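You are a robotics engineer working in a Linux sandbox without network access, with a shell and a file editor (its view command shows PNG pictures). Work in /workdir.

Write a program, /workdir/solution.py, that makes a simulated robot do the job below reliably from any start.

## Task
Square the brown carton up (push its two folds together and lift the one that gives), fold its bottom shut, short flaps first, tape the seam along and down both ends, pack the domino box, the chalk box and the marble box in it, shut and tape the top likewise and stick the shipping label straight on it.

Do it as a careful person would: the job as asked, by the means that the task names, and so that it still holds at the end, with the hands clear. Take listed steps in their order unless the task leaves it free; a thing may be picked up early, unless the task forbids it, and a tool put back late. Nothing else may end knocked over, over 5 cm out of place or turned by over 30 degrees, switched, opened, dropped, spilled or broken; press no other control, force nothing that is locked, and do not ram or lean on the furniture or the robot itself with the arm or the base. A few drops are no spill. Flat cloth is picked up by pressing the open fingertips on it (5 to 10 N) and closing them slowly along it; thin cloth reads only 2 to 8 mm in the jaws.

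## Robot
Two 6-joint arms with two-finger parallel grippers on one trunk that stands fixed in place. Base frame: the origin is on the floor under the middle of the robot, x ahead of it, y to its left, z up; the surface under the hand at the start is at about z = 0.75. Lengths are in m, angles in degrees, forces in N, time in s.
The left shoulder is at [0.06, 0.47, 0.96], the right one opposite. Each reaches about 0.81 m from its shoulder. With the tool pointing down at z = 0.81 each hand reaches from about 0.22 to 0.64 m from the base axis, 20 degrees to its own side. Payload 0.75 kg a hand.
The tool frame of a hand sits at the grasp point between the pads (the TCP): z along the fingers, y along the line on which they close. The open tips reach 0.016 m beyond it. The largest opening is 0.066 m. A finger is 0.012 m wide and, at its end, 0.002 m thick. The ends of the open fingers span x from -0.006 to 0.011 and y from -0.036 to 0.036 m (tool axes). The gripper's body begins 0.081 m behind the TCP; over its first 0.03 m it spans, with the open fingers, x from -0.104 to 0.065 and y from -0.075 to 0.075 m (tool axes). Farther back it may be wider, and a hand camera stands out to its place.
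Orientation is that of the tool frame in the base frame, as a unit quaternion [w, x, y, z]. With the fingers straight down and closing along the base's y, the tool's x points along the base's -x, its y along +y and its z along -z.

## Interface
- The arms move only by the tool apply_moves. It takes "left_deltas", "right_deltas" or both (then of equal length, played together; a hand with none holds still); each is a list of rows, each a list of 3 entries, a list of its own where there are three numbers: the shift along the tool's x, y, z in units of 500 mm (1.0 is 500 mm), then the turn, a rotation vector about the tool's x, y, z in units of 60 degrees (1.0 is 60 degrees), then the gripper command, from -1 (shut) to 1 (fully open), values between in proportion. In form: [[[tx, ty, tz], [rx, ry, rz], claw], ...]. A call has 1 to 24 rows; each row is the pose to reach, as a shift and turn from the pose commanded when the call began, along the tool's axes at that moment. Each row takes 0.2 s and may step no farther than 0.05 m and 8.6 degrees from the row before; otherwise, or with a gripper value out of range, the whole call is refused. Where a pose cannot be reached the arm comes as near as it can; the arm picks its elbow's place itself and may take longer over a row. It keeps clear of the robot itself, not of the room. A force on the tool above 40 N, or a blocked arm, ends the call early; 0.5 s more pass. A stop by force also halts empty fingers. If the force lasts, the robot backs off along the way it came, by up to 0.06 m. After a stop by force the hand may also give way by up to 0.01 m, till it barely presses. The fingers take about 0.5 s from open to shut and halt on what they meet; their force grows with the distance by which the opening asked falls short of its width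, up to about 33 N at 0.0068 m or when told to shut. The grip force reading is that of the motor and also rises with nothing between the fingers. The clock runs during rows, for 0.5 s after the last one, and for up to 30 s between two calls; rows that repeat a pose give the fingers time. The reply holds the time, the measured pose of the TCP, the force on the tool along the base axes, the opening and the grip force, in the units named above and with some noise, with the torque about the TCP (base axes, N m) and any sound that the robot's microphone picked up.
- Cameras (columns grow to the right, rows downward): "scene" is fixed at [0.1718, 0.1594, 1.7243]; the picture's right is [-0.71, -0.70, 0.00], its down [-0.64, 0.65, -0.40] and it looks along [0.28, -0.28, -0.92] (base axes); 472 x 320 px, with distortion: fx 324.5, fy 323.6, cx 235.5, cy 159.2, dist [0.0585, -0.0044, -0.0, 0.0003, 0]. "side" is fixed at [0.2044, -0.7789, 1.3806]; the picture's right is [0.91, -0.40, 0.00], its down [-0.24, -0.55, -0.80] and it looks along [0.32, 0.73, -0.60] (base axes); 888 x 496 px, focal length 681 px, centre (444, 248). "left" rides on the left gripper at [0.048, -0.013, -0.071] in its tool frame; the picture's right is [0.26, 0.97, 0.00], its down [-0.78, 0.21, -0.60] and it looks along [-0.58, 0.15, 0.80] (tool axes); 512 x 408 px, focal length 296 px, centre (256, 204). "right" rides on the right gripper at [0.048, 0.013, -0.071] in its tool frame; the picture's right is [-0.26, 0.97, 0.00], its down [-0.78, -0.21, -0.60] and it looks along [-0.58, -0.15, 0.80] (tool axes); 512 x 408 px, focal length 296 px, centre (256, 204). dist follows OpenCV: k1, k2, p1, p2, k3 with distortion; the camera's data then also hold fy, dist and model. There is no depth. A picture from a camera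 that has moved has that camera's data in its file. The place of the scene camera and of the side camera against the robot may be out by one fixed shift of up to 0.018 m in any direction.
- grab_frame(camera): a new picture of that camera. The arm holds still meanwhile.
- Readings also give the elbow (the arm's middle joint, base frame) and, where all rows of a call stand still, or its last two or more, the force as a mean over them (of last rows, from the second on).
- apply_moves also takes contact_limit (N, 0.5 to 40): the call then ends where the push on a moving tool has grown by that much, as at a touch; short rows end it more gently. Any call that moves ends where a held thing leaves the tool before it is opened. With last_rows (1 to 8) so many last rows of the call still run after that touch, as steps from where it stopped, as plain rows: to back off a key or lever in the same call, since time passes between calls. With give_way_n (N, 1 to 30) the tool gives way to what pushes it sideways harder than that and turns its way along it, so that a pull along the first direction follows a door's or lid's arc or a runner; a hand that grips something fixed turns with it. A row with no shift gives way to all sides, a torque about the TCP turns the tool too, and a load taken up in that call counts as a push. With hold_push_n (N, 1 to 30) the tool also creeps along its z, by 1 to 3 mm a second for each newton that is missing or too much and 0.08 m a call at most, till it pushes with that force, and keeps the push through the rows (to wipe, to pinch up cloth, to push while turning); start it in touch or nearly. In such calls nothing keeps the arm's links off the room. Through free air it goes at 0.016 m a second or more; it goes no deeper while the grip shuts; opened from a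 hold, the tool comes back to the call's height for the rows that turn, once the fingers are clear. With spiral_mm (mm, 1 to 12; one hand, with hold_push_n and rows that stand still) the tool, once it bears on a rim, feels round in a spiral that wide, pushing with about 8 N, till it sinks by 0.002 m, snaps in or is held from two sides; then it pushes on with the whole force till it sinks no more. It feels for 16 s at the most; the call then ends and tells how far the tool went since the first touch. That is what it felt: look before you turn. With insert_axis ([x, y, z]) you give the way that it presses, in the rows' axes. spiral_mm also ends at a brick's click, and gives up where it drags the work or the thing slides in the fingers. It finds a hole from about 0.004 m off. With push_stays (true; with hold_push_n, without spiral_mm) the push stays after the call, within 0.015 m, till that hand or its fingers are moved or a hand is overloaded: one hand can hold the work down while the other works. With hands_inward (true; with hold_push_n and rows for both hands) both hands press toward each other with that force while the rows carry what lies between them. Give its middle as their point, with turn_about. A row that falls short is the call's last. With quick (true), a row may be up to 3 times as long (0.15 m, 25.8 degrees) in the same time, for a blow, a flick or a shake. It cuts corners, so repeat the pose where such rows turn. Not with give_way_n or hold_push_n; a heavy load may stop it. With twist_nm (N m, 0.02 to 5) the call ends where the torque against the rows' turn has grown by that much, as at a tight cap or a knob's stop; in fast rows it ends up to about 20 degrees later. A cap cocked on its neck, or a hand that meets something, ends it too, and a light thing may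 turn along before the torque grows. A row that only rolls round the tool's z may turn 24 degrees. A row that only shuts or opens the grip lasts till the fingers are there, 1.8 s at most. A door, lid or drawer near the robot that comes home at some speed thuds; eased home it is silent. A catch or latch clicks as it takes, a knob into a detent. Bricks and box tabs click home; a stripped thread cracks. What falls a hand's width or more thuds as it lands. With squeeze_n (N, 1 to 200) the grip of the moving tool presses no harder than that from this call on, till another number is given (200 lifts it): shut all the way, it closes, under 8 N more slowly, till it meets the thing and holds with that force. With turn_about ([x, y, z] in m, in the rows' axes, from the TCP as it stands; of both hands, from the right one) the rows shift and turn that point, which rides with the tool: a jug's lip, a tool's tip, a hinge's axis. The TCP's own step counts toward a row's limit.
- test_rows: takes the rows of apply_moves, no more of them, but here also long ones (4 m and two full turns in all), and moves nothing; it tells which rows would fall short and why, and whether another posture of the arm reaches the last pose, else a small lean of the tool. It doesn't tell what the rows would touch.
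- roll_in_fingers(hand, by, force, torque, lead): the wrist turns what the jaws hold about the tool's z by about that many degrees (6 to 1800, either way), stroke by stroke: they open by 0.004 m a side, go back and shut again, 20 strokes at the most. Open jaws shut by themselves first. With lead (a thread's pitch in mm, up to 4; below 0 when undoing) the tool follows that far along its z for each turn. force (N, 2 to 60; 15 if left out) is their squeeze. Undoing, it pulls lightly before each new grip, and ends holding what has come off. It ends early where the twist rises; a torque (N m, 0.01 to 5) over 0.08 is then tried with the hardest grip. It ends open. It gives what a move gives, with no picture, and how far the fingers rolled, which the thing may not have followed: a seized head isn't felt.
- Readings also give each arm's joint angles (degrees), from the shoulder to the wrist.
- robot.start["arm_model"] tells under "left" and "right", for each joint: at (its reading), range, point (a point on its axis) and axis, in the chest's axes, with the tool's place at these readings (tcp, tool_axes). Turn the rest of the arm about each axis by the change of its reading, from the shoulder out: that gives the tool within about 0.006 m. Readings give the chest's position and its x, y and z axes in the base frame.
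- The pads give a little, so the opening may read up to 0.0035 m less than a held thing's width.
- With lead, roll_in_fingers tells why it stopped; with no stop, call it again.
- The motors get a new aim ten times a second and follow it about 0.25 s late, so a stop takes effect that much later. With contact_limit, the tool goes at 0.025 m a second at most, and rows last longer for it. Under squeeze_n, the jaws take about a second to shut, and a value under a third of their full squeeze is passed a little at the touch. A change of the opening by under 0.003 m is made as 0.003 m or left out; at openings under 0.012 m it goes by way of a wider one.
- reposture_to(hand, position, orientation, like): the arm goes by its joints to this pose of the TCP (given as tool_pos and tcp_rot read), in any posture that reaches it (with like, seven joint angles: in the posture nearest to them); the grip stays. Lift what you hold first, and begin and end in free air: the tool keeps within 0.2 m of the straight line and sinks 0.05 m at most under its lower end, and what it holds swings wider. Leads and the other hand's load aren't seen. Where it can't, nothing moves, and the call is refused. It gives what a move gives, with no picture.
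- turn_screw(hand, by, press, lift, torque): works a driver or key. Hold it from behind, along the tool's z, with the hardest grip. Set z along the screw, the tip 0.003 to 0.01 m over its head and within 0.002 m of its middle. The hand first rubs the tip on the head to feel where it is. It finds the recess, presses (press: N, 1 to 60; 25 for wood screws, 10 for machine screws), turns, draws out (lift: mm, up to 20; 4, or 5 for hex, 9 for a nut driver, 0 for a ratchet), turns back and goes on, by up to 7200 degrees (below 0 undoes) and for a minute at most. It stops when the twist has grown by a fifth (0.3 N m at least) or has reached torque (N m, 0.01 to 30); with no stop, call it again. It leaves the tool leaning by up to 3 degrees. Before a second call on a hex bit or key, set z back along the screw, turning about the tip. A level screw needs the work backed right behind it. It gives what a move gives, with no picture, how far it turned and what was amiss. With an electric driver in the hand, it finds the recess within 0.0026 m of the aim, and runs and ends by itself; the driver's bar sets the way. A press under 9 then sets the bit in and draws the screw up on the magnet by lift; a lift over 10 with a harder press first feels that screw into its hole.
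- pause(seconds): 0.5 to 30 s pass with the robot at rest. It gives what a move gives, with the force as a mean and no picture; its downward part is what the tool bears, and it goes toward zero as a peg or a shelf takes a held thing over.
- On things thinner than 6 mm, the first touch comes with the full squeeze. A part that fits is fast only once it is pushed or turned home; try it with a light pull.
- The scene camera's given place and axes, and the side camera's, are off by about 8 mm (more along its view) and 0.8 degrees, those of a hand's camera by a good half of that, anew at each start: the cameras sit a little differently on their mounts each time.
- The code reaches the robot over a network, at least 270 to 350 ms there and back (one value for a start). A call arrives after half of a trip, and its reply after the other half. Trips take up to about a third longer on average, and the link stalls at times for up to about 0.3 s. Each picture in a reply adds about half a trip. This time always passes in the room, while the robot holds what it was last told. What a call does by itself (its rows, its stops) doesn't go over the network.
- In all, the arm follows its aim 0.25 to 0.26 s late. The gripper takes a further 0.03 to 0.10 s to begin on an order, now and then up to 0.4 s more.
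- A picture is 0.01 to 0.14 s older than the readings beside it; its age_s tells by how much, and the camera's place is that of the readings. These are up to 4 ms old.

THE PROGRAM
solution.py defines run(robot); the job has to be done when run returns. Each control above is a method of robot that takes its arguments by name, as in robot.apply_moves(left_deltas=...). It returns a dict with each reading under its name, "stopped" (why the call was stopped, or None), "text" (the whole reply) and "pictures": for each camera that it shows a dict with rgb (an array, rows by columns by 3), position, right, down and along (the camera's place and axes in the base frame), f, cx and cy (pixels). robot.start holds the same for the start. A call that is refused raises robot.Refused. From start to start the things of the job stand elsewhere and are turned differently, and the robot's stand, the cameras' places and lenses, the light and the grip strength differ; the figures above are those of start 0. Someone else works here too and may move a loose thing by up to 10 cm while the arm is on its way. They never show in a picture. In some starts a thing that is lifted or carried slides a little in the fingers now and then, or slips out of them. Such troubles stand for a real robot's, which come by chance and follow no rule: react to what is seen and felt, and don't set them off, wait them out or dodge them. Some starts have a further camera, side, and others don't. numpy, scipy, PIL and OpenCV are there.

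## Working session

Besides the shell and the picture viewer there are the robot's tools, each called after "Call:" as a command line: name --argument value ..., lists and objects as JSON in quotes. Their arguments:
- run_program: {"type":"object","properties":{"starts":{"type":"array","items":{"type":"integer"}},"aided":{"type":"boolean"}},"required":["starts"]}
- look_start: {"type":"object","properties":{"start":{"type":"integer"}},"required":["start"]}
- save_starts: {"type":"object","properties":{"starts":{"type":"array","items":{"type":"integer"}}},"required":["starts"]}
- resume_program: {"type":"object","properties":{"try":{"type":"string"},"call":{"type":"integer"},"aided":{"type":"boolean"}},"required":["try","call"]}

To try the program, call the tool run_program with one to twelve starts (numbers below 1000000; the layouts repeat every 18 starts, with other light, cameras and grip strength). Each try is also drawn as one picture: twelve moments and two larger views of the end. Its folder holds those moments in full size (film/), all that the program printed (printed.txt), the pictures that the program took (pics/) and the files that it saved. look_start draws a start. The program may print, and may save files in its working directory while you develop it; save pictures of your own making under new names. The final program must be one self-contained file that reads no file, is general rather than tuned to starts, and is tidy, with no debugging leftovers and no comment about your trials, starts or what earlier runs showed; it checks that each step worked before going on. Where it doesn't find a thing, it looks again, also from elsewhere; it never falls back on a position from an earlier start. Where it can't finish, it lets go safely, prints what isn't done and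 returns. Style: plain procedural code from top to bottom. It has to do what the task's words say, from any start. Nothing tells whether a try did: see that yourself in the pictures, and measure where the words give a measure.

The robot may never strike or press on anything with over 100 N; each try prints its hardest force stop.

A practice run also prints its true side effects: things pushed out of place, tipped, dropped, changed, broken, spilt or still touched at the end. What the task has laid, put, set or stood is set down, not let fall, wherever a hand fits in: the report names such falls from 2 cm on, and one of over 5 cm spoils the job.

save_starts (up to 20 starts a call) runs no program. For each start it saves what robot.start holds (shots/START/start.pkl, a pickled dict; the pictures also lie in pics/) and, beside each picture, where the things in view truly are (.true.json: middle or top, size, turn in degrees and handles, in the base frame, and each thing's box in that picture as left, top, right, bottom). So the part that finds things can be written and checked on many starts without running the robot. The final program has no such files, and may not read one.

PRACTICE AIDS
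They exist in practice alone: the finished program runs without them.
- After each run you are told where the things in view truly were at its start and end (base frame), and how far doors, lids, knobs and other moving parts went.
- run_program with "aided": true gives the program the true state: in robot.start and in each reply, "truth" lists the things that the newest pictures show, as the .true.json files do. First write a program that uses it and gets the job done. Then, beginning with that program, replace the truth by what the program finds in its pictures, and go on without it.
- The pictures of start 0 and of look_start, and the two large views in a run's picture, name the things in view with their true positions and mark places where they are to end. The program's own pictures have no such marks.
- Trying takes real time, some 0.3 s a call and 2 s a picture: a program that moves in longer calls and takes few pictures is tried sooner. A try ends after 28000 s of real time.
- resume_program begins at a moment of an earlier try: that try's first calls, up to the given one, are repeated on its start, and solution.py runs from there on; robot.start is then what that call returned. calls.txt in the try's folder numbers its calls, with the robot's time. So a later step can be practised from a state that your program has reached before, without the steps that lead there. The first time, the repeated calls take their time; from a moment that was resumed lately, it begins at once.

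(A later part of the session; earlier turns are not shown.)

View /workdir/v/s0_side.png

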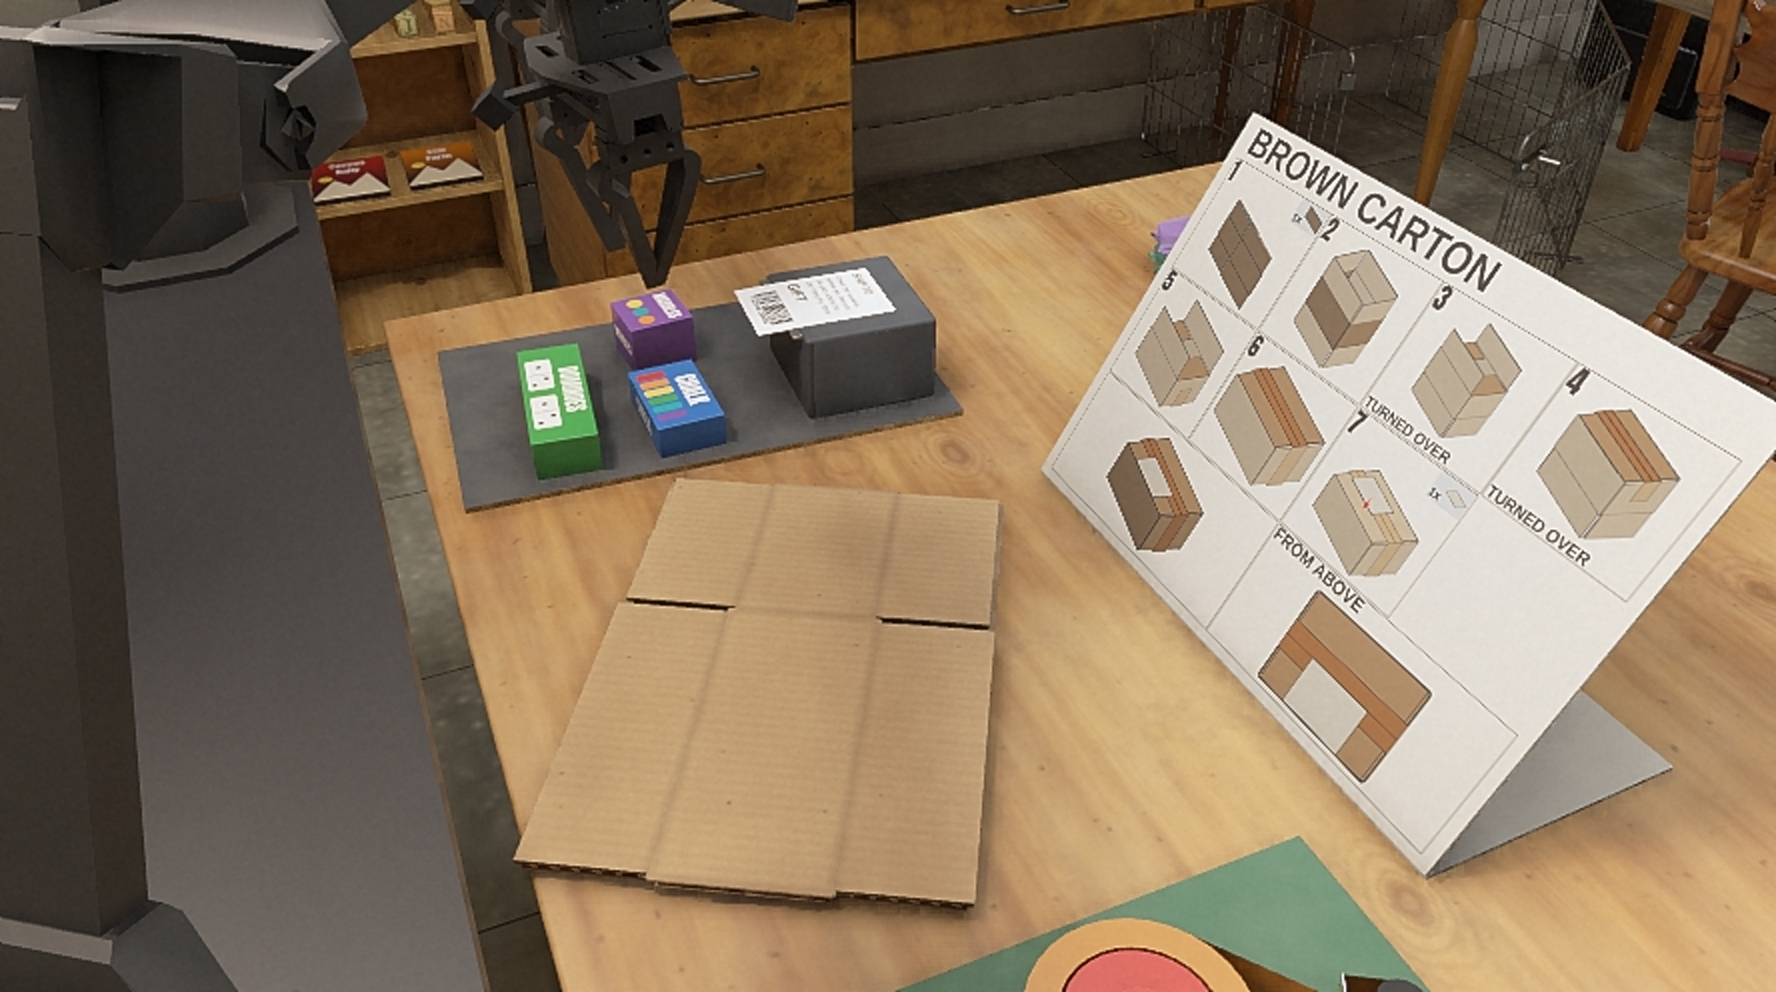

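View /workdir/v/s0_scene.png

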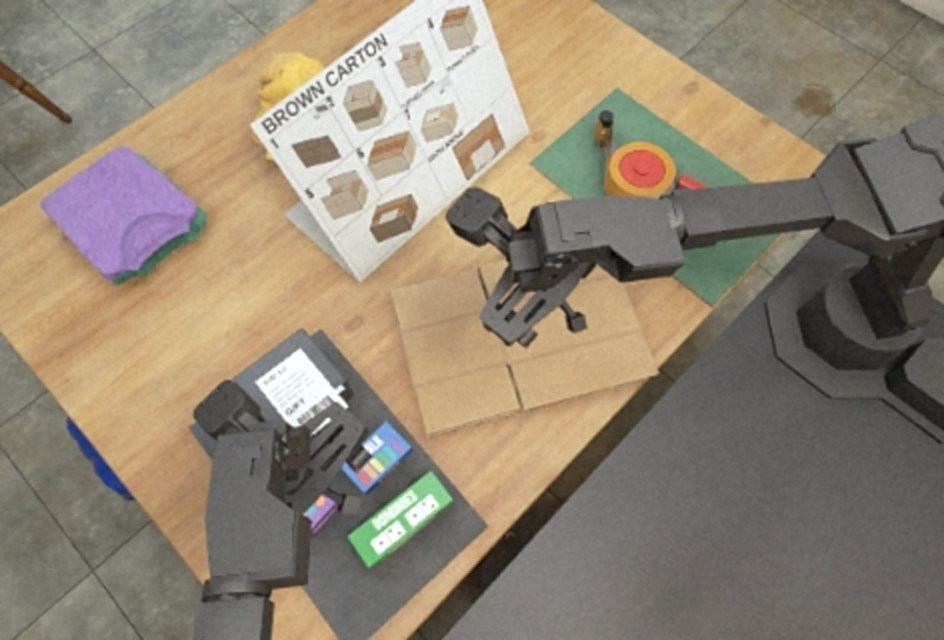

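```bash
cd /workdir; python3 - <<'E'
import pickle,numpy as np,cv2,json
for cam,sc,cols in (('scene',1.3,3),('side',0.9,2)):
    ims=[]
    for s in range(18):
        d=pickle.load(open(f'shots/{s}/start.pkl','rb'))
        im=cv2.resize(d['pictures'][cam]['rgb'][:,:,::-1],None,fx=sc,fy=sc,interpolation=cv2.INTER_CUBIC)
        cv2.putText(im,str(s),(5,25),0,0.9,(0,0,255),2)
        ims.append(im)
    n=9 if cam=='scene' else 6
    for k in range(0,18,n):
        sub=ims[k:k+n]
        cv2.imwrite(f'v/all_{cam}_{k}.png',np.vstack([np.hstack(sub[i:i+cols]) for i in range(0,n,cols)]))
for s in range(18):
    T={}
    for c in ('scene','side','left','right'):
        for t in json.load(open(f'shots/{s}/pics/000_{c}.true.json'))['things']: T[t['name']]=t
    print('---',s)
    for n,t in T.items():
        if 'size' in t and 'inside' not in n: print('  ',n,t.get('centre'),t['size'],t['yaw'],t.get('tilt'))
E
```

```text
--- 0
   brown carton [0.44, -0.107, 0.752] [0.22, 0.101, 0.004] -120.0 0
   domino box [0.322, 0.154, 0.773] [0.14, 0.05, 0.034] -97.0 0
   chalk box [0.41, 0.123, 0.77] [0.09, 0.054, 0.028] -90.0 0
   marble box [0.423, 0.232, 0.778] [0.055, 0.055, 0.045] -86.0 0
   shipping label [0.537, 0.139, 0.831] [0.076, 0.114, 0.0] -94.0 0
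   black packing board [0.439, 0.181, 0.753] [0.24, 0.4, 0.006] -94.0 0
   label feeder [0.563, 0.137, 0.793] [0.12, 0.118, 0.075] -94.0 0
--- 1
   domino box [0.273, 0.247, 0.773] [0.14, 0.05, 0.034] -98.0 0
   chalk box [0.361, 0.214, 0.77] [0.09, 0.054, 0.028] -91.0 0
   marble box [0.375, 0.323, 0.778] [0.055, 0.055, 0.045] -87.0 0
   shipping label [0.487, 0.228, 0.831] [0.076, 0.114, 0.0] -95.0 0
   black packing board [0.391, 0.272, 0.753] [0.24, 0.4, 0.006] -95.0 0
--- 2
   brown carton [0.44, -0.13, 0.752] [0.22, 0.101, 0.004] -105.0 0
   domino box [0.317, 0.127, 0.773] [0.14, 0.05, 0.034] -94.0 0
   chalk box [0.407, 0.101, 0.77] [0.09, 0.054, 0.028] -87.0 0
   marble box [0.414, 0.21, 0.778] [0.055, 0.055, 0.045] -83.0 0
   shipping label [0.532, 0.123, 0.831] [0.076, 0.114, 0.0] -91.0 0
   black packing board [0.433, 0.16, 0.753] [0.24, 0.4, 0.006] -91.0 0
   label feeder [0.558, 0.123, 0.793] [0.12, 0.118, 0.075] -91.0 0
--- 3
   domino box [0.393, 0.176, 0.773] [0.14, 0.05, 0.034] -86.0 0
   chalk box [0.485, 0.162, 0.77] [0.09, 0.054, 0.028] -79.0 0
   marble box [0.477, 0.272, 0.778] [0.055, 0.055, 0.045] -75.0 0
   shipping label [0.606, 0.201, 0.831] [0.076, 0.114, 0.0] -83.0 0
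   black packing board [0.503, 0.224, 0.753] [0.24, 0.4, 0.006] -83.0 0
   label feeder [0.632, 0.204, 0.793] [0.12, 0.118, 0.075] -83.0 0
--- 4
   brown carton [0.46, -0.139, 0.752] [0.22, 0.101, 0.004] -122.0 0
   domino box [0.402, 0.13, 0.773] [0.14, 0.05, 0.034] -86.0 0
   chalk box [0.494, 0.117, 0.77] [0.09, 0.054, 0.028] -79.0 0
   marble box [0.486, 0.226, 0.778] [0.055, 0.055, 0.045] -75.0 0
   shipping label [0.615, 0.157, 0.831] [0.076, 0.114, 0.0] -83.0 0
   black packing board [0.512, 0.179, 0.753] [0.24, 0.4, 0.006] -83.0 0
   label feeder [0.641, 0.16, 0.793] [0.12, 0.118, 0.075] -83.0 0
--- 5
   brown carton [0.494, -0.171, 0.752] [0.22, 0.101, 0.004] -60.0 0
   domino box [0.432, 0.07, 0.773] [0.14, 0.05, 0.034] -87.0 0
   chalk box [0.524, 0.055, 0.77] [0.09, 0.054, 0.028] -80.0 0
   marble box [0.517, 0.164, 0.778] [0.055, 0.055, 0.045] -76.0 0
   shipping label [0.645, 0.093, 0.831] [0.076, 0.114, 0.0] -84.0 0
   black packing board [0.542, 0.117, 0.753] [0.24, 0.4, 0.006] -84.0 0
--- 6
   brown carton [0.438, -0.065, 0.752] [0.22, 0.101, 0.004] -86.0 0
   domino box [0.583, 0.37, 0.773] [0.14, 0.05, 0.034] 103.0 0
   chalk box [0.489, 0.37, 0.77] [0.09, 0.054, 0.028] 110.0 0
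   marble box [0.514, 0.262, 0.778] [0.055, 0.055, 0.045] 114.0 0
   shipping label [0.375, 0.312, 0.831] [0.076, 0.114, 0.0] 106.0 0
   label feeder [0.35, 0.305, 0.793] [0.12, 0.118, 0.075] 106.0 0
   black packing board [0.481, 0.305, 0.753] [0.24, 0.4, 0.006] 106.0 0
--- 7
   brown carton [0.47, -0.075, 0.752] [0.22, 0.101, 0.004] -90.0 0
   domino box [0.349, 0.155, 0.773] [0.14, 0.05, 0.034] -93.0 0
   chalk box [0.439, 0.13, 0.77] [0.09, 0.054, 0.028] -86.0 0
   marble box [0.444, 0.24, 0.778] [0.055, 0.055, 0.045] -82.0 0
   shipping label [0.564, 0.155, 0.831] [0.076, 0.114, 0.0] -90.0 0
   black packing board [0.464, 0.19, 0.753] [0.24, 0.4, 0.006] -90.0 0
   label feeder [0.59, 0.155, 0.793] [0.12, 0.118, 0.075] -90.0 0
--- 8
   domino box [0.37, 0.245, 0.773] [0.14, 0.05, 0.034] -92.0 0
   chalk box [0.46, 0.221, 0.77] [0.09, 0.054, 0.028] -85.0 0
   marble box [0.464, 0.331, 0.778] [0.055, 0.055, 0.045] -81.0 0
   shipping label [0.585, 0.247, 0.831] [0.076, 0.114, 0.0] -89.0 0
   black packing board [0.485, 0.281, 0.753] [0.24, 0.4, 0.006] -89.0 0
--- 9
   brown carton [0.416, -0.11, 0.752] [0.22, 0.101, 0.004] -106.0 0
   domino box [0.249, 0.155, 0.773] [0.14, 0.05, 0.034] -93.0 0
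   chalk box [0.339, 0.13, 0.77] [0.09, 0.054, 0.028] -86.0 0
   marble box [0.344, 0.24, 0.778] [0.055, 0.055, 0.045] -82.0 0
   shipping label [0.464, 0.155, 0.831] [0.076, 0.114, 0.0] -90.0 0
   black packing board [0.364, 0.19, 0.753] [0.24, 0.4, 0.006] -90.0 0
   label feeder [0.49, 0.155, 0.793] [0.12, 0.118, 0.075] -90.0 0
--- 10
   brown carton [0.449, -0.08, 0.752] [0.22, 0.101, 0.004] -108.0 0
   domino box [0.368, 0.176, 0.773] [0.14, 0.05, 0.034] -87.0 0
   chalk box [0.46, 0.16, 0.77] [0.09, 0.054, 0.028] -80.0 0
   marble box [0.454, 0.27, 0.778] [0.055, 0.055, 0.045] -76.0 0
   shipping label [0.582, 0.197, 0.831] [0.076, 0.114, 0.0] -84.0 0
   black packing board [0.479, 0.222, 0.753] [0.24, 0.4, 0.006] -84.0 0
   label feeder [0.607, 0.2, 0.793] [0.12, 0.118, 0.075] -84.0 0
--- 11
   brown carton [0.412, -0.141, 0.752] [0.22, 0.101, 0.004] -81.0 0
   domino box [0.375, 0.087, 0.773] [0.14, 0.05, 0.034] -93.0 0
   chalk box [0.465, 0.061, 0.77] [0.09, 0.054, 0.028] -86.0 0
   marble box [0.471, 0.171, 0.778] [0.055, 0.055, 0.045] -82.0 0
   shipping label [0.59, 0.086, 0.831] [0.076, 0.114, 0.0] -90.0 0
   black packing board [0.49, 0.121, 0.753] [0.24, 0.4, 0.006] -90.0 0
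   label feeder [0.616, 0.086, 0.793] [0.12, 0.118, 0.075] -90.0 0
--- 12
   brown carton [0.424, -0.092, 0.752] [0.22, 0.101, 0.004] -88.0 0
   domino box [0.375, 0.133, 0.773] [0.14, 0.05, 0.034] -85.0 0
   chalk box [0.468, 0.121, 0.77] [0.09, 0.054, 0.028] -78.0 0
   marble box [0.457, 0.231, 0.778] [0.055, 0.055, 0.045] -74.0 0
   shipping label [0.588, 0.164, 0.831] [0.076, 0.114, 0.0] -82.0 0
   black packing board [0.484, 0.184, 0.753] [0.24, 0.4, 0.006] -82.0 0
--- 13
   brown carton [0.401, -0.146, 0.752] [0.22, 0.101, 0.004] -75.0 0
   domino box [0.317, 0.08, 0.773] [0.14, 0.05, 0.034] -92.0 0
   chalk box [0.407, 0.057, 0.77] [0.09, 0.054, 0.028] -85.0 0
   marble box [0.409, 0.168, 0.778] [0.055, 0.055, 0.045] -81.0 0
   shipping label [0.532, 0.086, 0.831] [0.076, 0.114, 0.0] -89.0 0
   black packing board [0.431, 0.118, 0.753] [0.24, 0.4, 0.006] -89.0 0
   label feeder [0.558, 0.086, 0.793] [0.12, 0.118, 0.075] -89.0 0
--- 14
   brown carton [0.36, -0.139, 0.752] [0.22, 0.101, 0.004] -84.0 0
   domino box [0.324, 0.128, 0.773] [0.14, 0.05, 0.034] -87.0 0
   chalk box [0.416, 0.112, 0.77] [0.09, 0.054, 0.028] -80.0 0
   marble box [0.41, 0.222, 0.778] [0.055, 0.055, 0.045] -76.0 0
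   shipping label [0.538, 0.149, 0.831] [0.076, 0.114, 0.0] -84.0 0
--- 15
   brown carton [0.407, -0.023, 0.752] [0.22, 0.101, 0.004] -105.0 0
   domino box [0.3, 0.219, 0.773] [0.14, 0.05, 0.034] -93.0 0
   chalk box [0.39, 0.194, 0.77] [0.09, 0.054, 0.028] -86.0 0
   marble box [0.395, 0.304, 0.778] [0.055, 0.055, 0.045] -82.0 0
   shipping label [0.515, 0.219, 0.831] [0.076, 0.114, 0.0] -90.0 0
   black packing board [0.415, 0.254, 0.753] [0.24, 0.4, 0.006] -90.0 0
--- 16
   brown carton [0.348, -0.093, 0.752] [0.22, 0.101, 0.004] -94.0 0
   domino box [0.339, 0.163, 0.773] [0.14, 0.05, 0.034] -93.0 0
   chalk box [0.429, 0.138, 0.77] [0.09, 0.054, 0.028] -86.0 0
   marble box [0.434, 0.248, 0.778] [0.055, 0.055, 0.045] -82.0 0
   shipping label [0.554, 0.164, 0.831] [0.076, 0.114, 0.0] -90.0 0
   black packing board [0.454, 0.198, 0.753] [0.24, 0.4, 0.006] -90.0 0
   label feeder [0.58, 0.164, 0.793] [0.12, 0.118, 0.075] -90.0 0
--- 17
   brown carton [0.336, -0.197, 0.752] [0.22, 0.101, 0.004] -83.0 0
   domino box [0.254, 0.068, 0.773] [0.14, 0.05, 0.034] -89.0 0
   chalk box [0.345, 0.048, 0.77] [0.09, 0.054, 0.028] -82.0 0
   marble box [0.343, 0.159, 0.778] [0.055, 0.055, 0.045] -78.0 0
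   shipping label [0.468, 0.081, 0.831] [0.076, 0.114, 0.0] -86.0 0
   black packing board [0.366, 0.11, 0.753] [0.24, 0.4, 0.006] -86.0 0
   label feeder [0.494, 0.083, 0.793] [0.12, 0.118, 0.075] -86.0 0
```

View /workdir/v/all_scene_0.png

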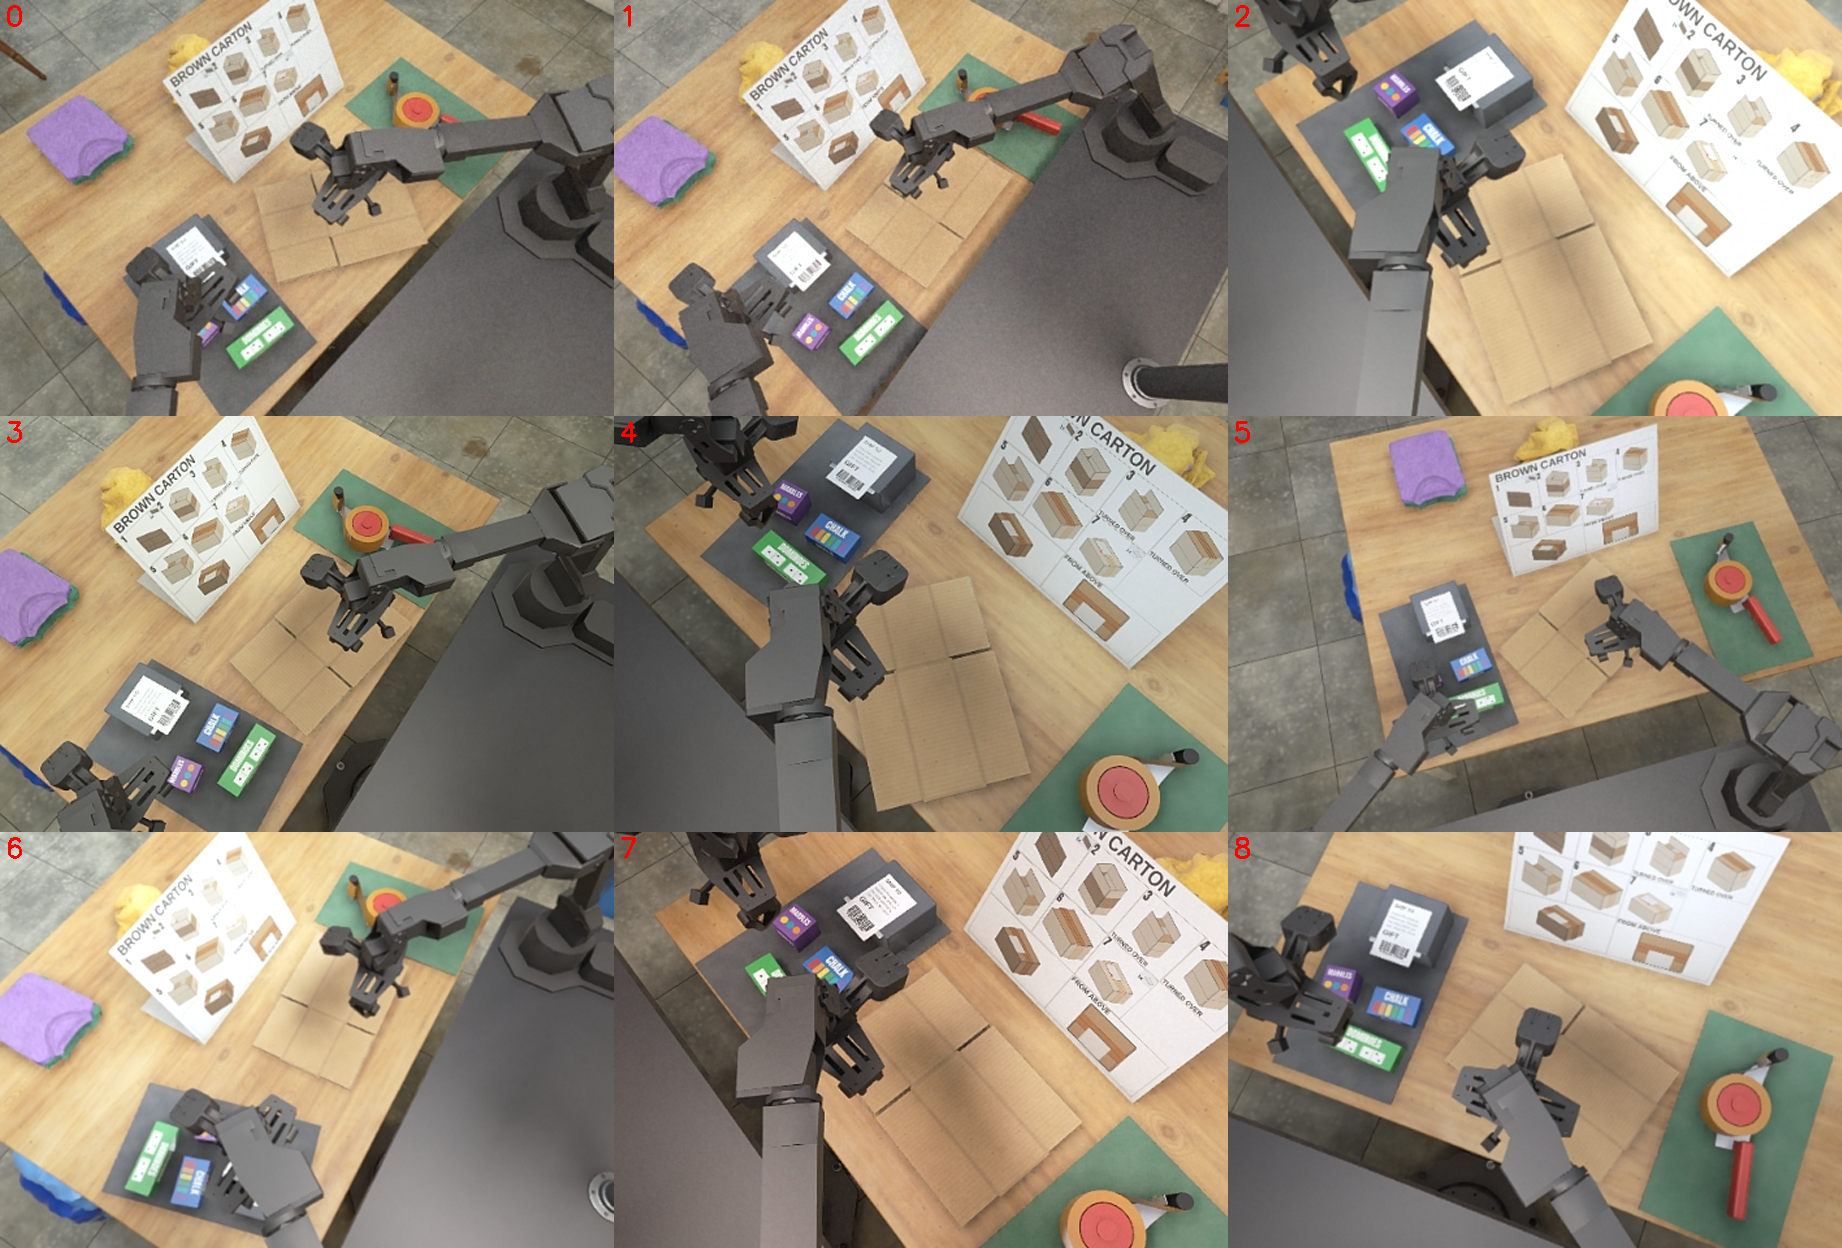

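View /workdir/v/all_scene_9.png

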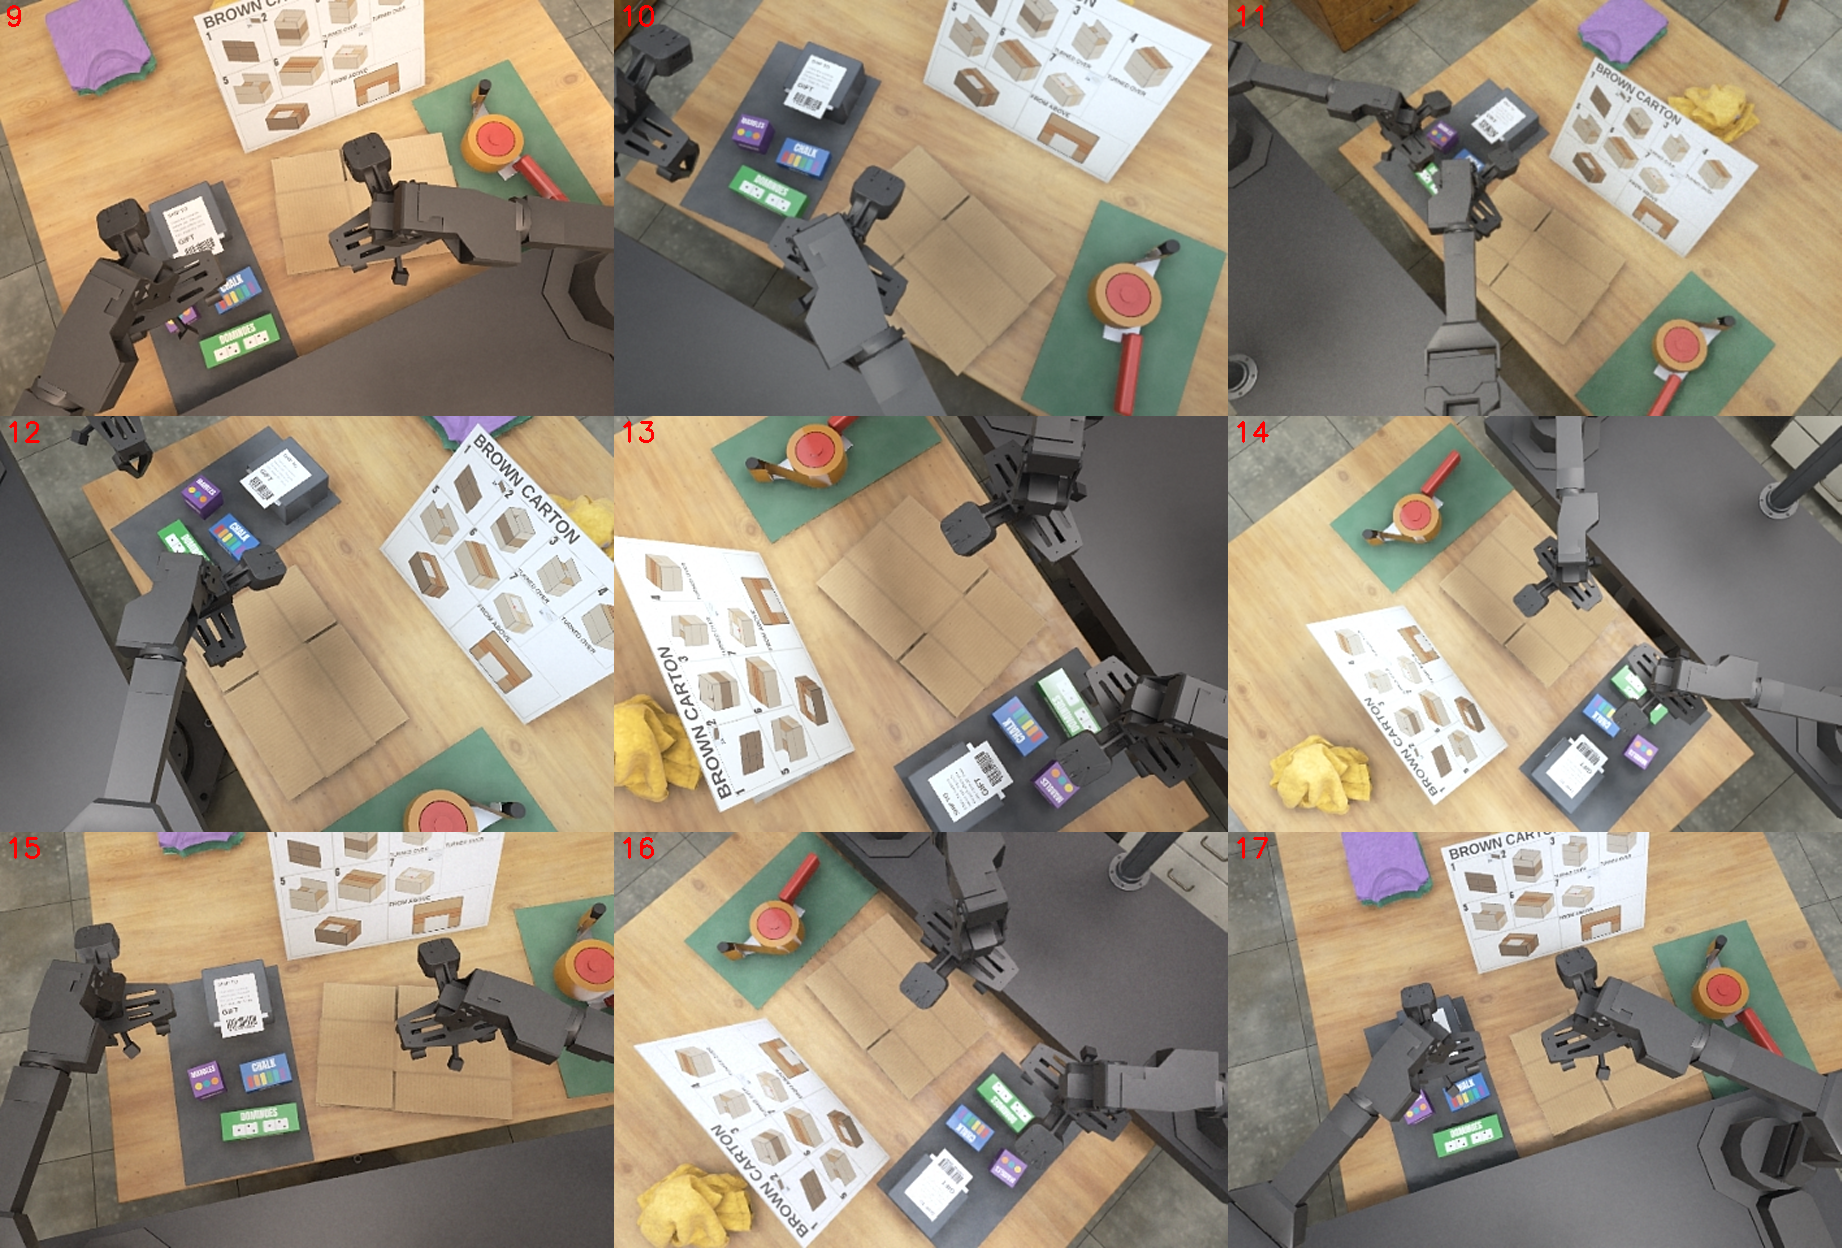

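```bash
cd /workdir; python3 - <<'E'
import pickle,numpy as np,cv2,json
names={}
for s in range(18):
    for c in ('scene','side','left','right'):
        for t in json.load(open(f'shots/{s}/pics/000_{c}.true.json'))['things']: names.setdefault(t['name'],{})[s]=t
for n,v in names.items():
    s=list(v)[0]
    print(n,len(v),s,v[s])
for n in names:
    if 'tape' in n or 'mat' in n:
        for s,t in names[n].items(): print(n,s,{k:x for k,x in t.items() if k not in('name','box')})
E
```

```text
brown carton 15 0 {'name': 'brown carton', 'centre': [0.44, -0.107, 0.752], 'size': [0.22, 0.101, 0.004], 'yaw': -120.0, 'tilt': 0, 'foot_top_z': [0.75, 0.753]}
domino box 18 0 {'name': 'domino box', 'centre': [0.322, 0.154, 0.773], 'size': [0.14, 0.05, 0.034], 'yaw': -97.0, 'tilt': 0, 'foot_top_z': [0.756, 0.79]}
brown carton inside 18 0 {'name': 'brown carton inside', 'top': [0.402, -0.085, 0.828], 'size': [0.208, 0.138], 'yaw': -120.0}
chalk box 18 0 {'name': 'chalk box', 'centre': [0.41, 0.123, 0.77], 'size': [0.09, 0.054, 0.028], 'yaw': -90.0, 'tilt': 0, 'foot_top_z': [0.756, 0.784], 'box': [484, 13, 512, 84]}
marble box 18 0 {'name': 'marble box', 'centre': [0.423, 0.232, 0.778], 'size': [0.055, 0.055, 0.045], 'yaw': -86.0, 'tilt': 0, 'foot_top_z': [0.756, 0.801]}
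shipping label 18 0 {'name': 'shipping label', 'centre': [0.537, 0.139, 0.831], 'size': [0.076, 0.114, 0.0], 'yaw': -94.0, 'tilt': 0, 'foot_top_z': [0.83, 0.832]}
black packing board 17 0 {'name': 'black packing board', 'centre': [0.439, 0.181, 0.753], 'size': [0.24, 0.4, 0.006], 'yaw': -94.0, 'tilt': 0, 'foot_top_z': [0.75, 0.756], 'box': [418, 0, 512, 212]}
brown carton front bottom flap 18 0 {'name': 'brown carton front bottom flap', 'centre': [0.363, -0.063, 0.752], 'handles': [[0.355, -0.017, 0.752]], 'moves': 'turns', 'axis': [0.5, 0.87, 0.0], 'pivot': [0.396, -0.082, 0.752], 'now': 0.0, 'shut_open': [90.0, 0.0], 'box': [288, 0, 466, 42]}
label feeder 12 0 {'name': 'label feeder', 'centre': [0.563, 0.137, 0.793], 'size': [0.12, 0.118, 0.075], 'yaw': -94.0, 'tilt': 0, 'foot_top_z': [0.756, 0.831]}
brown carton left bottom flap 18 0 {'name': 'brown carton left bottom flap', 'centre': [0.384, -0.035, 0.758], 'handles': [[0.346, -0.041, 0.759]], 'moves': 'turns', 'axis': [-0.5, -0.87, 0.03], 'pivot': [0.417, -0.054, 0.758], 'now': 0.0, 'shut_open': [90.0, 0.0], 'box': [291, 0, 464, 97]}
brown carton back bottom flap 18 0 {'name': 'brown carton back bottom flap', 'centre': [0.289, -0.193, 0.761], 'handles': [[0.245, -0.21, 0.761]], 'moves': 'turns', 'axis': [-0.5, -0.87, 0.0], 'pivot': [0.322, -0.212, 0.761], 'now': 0.0, 'shut_open': [90.0, 0.0], 'box': [190, 0, 303, 42]}
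brown carton left wall 18 0 {'name': 'brown carton left wall', 'centre': [0.458, -0.077, 0.758], 'moves': 'turns', 'axis': [-0.87, 0.5, 0.0], 'pivot': [0.42, -0.142, 0.759], 'now': 2.0, 'shut_open': [90.0, 0.0], 'box': [258, 46, 406, 164]}
brown carton back wall 18 0 {'name': 'brown carton back wall', 'centre': [0.366, -0.237, 0.761], 'moves': 'turns', 'axis': [-0.87, 0.5, 0.0], 'pivot': [0.311, -0.333, 0.759], 'now': 178.0, 'shut_open': [90.0, 0.0], 'box': [69, 0, 291, 128]}
brown carton right bottom flap 10 0 {'name': 'brown carton right bottom flap', 'centre': [0.275, -0.226, 0.754], 'handles': [[0.261, -0.19, 0.754]], 'moves': 'turns', 'axis': [0.5, 0.87, -0.03], 'pivot': [0.308, -0.245, 0.754], 'now': -0.0, 'shut_open': [90.0, 0.0]}
brown carton right wall 7 0 {'name': 'brown carton right wall', 'centre': [0.348, -0.268, 0.754], 'moves': 'turns', 'axis': [-0.87, 0.5, 0.0], 'pivot': [0.386, -0.203, 0.753], 'now': 2.0, 'shut_open': [90.0, 0.0]}
brown carton left top flap 16 0 {'name': 'brown carton left top flap', 'centre': [0.531, -0.119, 0.758], 'handles': [[0.557, -0.134, 0.758]], 'moves': 'turns', 'axis': [0.5, 0.87, -0.03], 'pivot': [0.498, -0.1, 0.758], 'now': 0.0, 'shut_open': [90.0, 0.0], 'box': [241, 126, 362, 202]}
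brown carton front top flap 16 1 {'name': 'brown carton front top flap', 'centre': [0.451, -0.008, 0.752], 'handles': [[0.481, -0.007, 0.752]], 'moves': 'turns', 'axis': [0.01, -1.0, 0.0], 'pivot': [0.413, -0.008, 0.752], 'now': 0.0, 'shut_open': [90.0, 0.0], 'box': [280, 109, 301, 173]}
brown carton back top flap 13 1 {'name': 'brown carton back top flap', 'centre': [0.452, -0.157, 0.761], 'handles': [[0.481, -0.157, 0.761]], 'moves': 'turns', 'axis': [-0.01, 1.0, 0.0], 'pivot': [0.413, -0.158, 0.761], 'now': 0.0, 'shut_open': [90.0, 0.0], 'box': [92, 114, 296, 204]}
brown carton right top flap 2 8 {'name': 'brown carton right top flap', 'centre': [0.513, -0.243, 0.754], 'handles': [[0.541, -0.251, 0.754]], 'moves': 'turns', 'axis': [-0.29, -0.95, 0.03], 'pivot': [0.476, -0.231, 0.754], 'now': -0.0, 'shut_open': [90.0, 0.0]}
```

View /workdir/v/all_side_0.png

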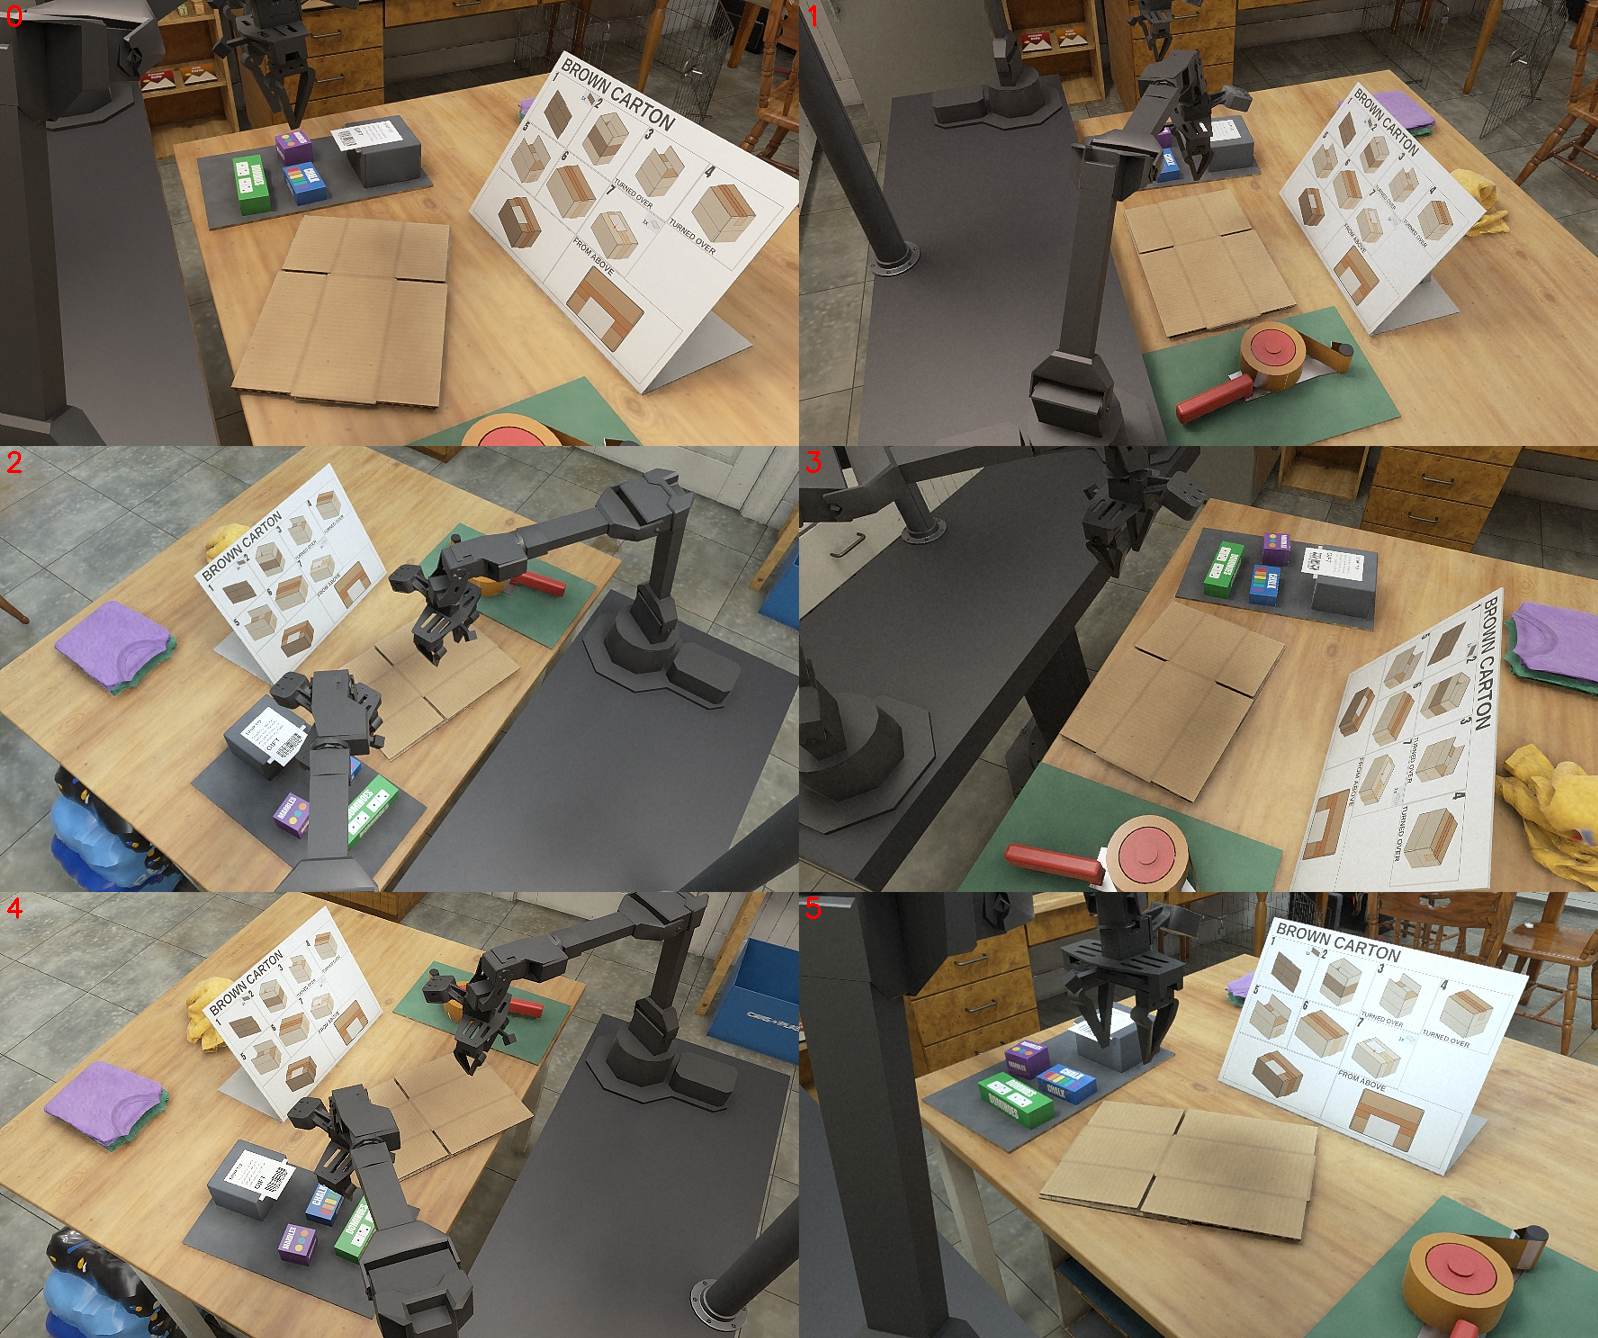

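```bash
mkdir -p /workdir/dev; cd /workdir; cat > dev/lib0.py <<'E'
import numpy as np, cv2, pickle
from scipy.spatial.transform import Rotation as Rot, Slerp
np.set_printoptions(precision=4, suppress=True, linewidth=160)
S={}
def quat2R(q): return Rot.from_quat([q[1],q[2],q[3],q[0]]).as_matrix()
def R2quat(R):
    q=Rot.from_matrix(R).as_quat(); return [float(q[3]),float(q[0]),float(q[1]),float(q[2])]
def unit(v): v=np.asarray(v,float); return v/np.linalg.norm(v)
def rot(axis,deg): return Rot.from_rotvec(unit(axis)*np.radians(deg)).as_matrix()
def frame(z,y):
    z=unit(z); y=unit(np.asarray(y,float)-z*np.dot(y,z)); return np.column_stack([np.cross(y,z),y,z])
DOWN=frame([0,0,-1],[0,1,0])
def init(robot):
    S['robot']=robot; S['r']=robot.start
    for h in('left','right'):
        S[h]=[np.array(robot.start[h+'_tool_pos']),quat2R(robot.start[h+'_tcp_rot']),1.0]
def meas(h): r=S['r']; return np.array(r[h+'_tool_pos']),quat2R(r[h+'_tcp_rot'])
def show(tag=''):
    r=S['r']
    for h in('left','right'):
        p,R=meas(h)
        print(tag,h[0],'t%.1f'%r['time'],p,'err',np.round((p-S[h][0])*1000,1),np.round(np.degrees(Rot.from_matrix(R@S[h][1].T).as_rotvec()),1),'F',r[h+'_wrist_force'],'gap',r[h+'_finger_gap'],r['stopped'])
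def move(left=None,right=None,step=0.04,astep=8,hold=0,**kw):
    T={h:t for h,t in(('left',left),('right',right)) if t is not None}
    n=1
    for h,t in T.items():
        n=max(n,int(np.ceil(np.linalg.norm(np.array(t[0])-S[h][0])/step)),int(np.ceil(np.degrees(Rot.from_matrix(S[h][1].T@t[1]).magnitude())/astep)))
    path={}
    for h,t in T.items():
        p0,R0,g0=S[h]; rv=Rot.from_matrix(R0.T@t[1]).as_rotvec(); g=t[2] if len(t)>2 else g0
        path[h]=[(p0+(np.array(t[0])-p0)*min(1,i/n),R0@Rot.from_rotvec(rv*min(1,i/n)).as_matrix(),g) for i in range(1,n+1+hold)]
    return play(path,**kw)
def play(path,**kw):
    n=len(next(iter(path.values())))
    for k in range(0,n,24):
        a={}
        for h,P in path.items():
            p0,R0,_=S[h]
            a[h+'_deltas']=[[list(map(float,R0.T@(p-p0)/0.5)),list(map(float,np.degrees(Rot.from_matrix(R0.T@R).as_rotvec())/60)),float(g)] for p,R,g in P[k:k+24]]
        S['r']=S['robot'].apply_moves(**a,**kw)
        for h,P in path.items(): S[h]=list(P[k:k+24][-1])
        if S['r']['stopped']:
            print('STOP',S['r']['text']); break
    return S['r']
def grab(c,name=None):
    r=S['robot'].grab_frame(camera=c); p=r['pictures'][c]
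    if name: pickle.dump(r,open(name+'.pkl','wb'))
    return p
E
cat > dev/e1.py <<'E'
def run(robot):
    init(robot); print([a for a in dir(robot) if not a.startswith('_')]); print(robot.start.keys())
    import os; print(os.getcwd())
    show()
    r=move(right=(S['right'][0],S['right'][1])); print(r['text']); print(r.keys(), r['pictures'].keys()); show()
    r=move(right=([0.36,-0.15,1.0],frame([0.8,0,-0.5],[0,1,0])@rot([0,0,1],0))); show('a'); grab('right')
    for p,z,y in [([0.42,-0.38,0.93],[0,0,-1],[0,1,0]),([0.5,-0.38,0.88],[0,0,-1],[0,1,0]),([0.5,-0.38,0.88],[-0.4,0,-1],[0,1,0]),([0.52,-0.33,0.86],[0,-0.3,-1],[-1,0,0]),([0.52,-0.45,0.86],[0,0.3,-1],[1,0,0])]:
        move(right=(p,frame(z,y))); show('b'); grab('right')
    move(left=([0.42,0.2,0.92],DOWN)); show(); grab('left')
    r=robot.grab_frame(camera='scene'); print(r['text'], r.keys()); print(r.get('truth'))
    print(robot.test_rows(right_deltas=[[[0,0,-0.5],[0,0,0],1],[[0,0,-2.5],[0,0,0],1]]))
E
cat dev/lib0.py dev/e1.py > solution.py
```

```text
(no output)
```

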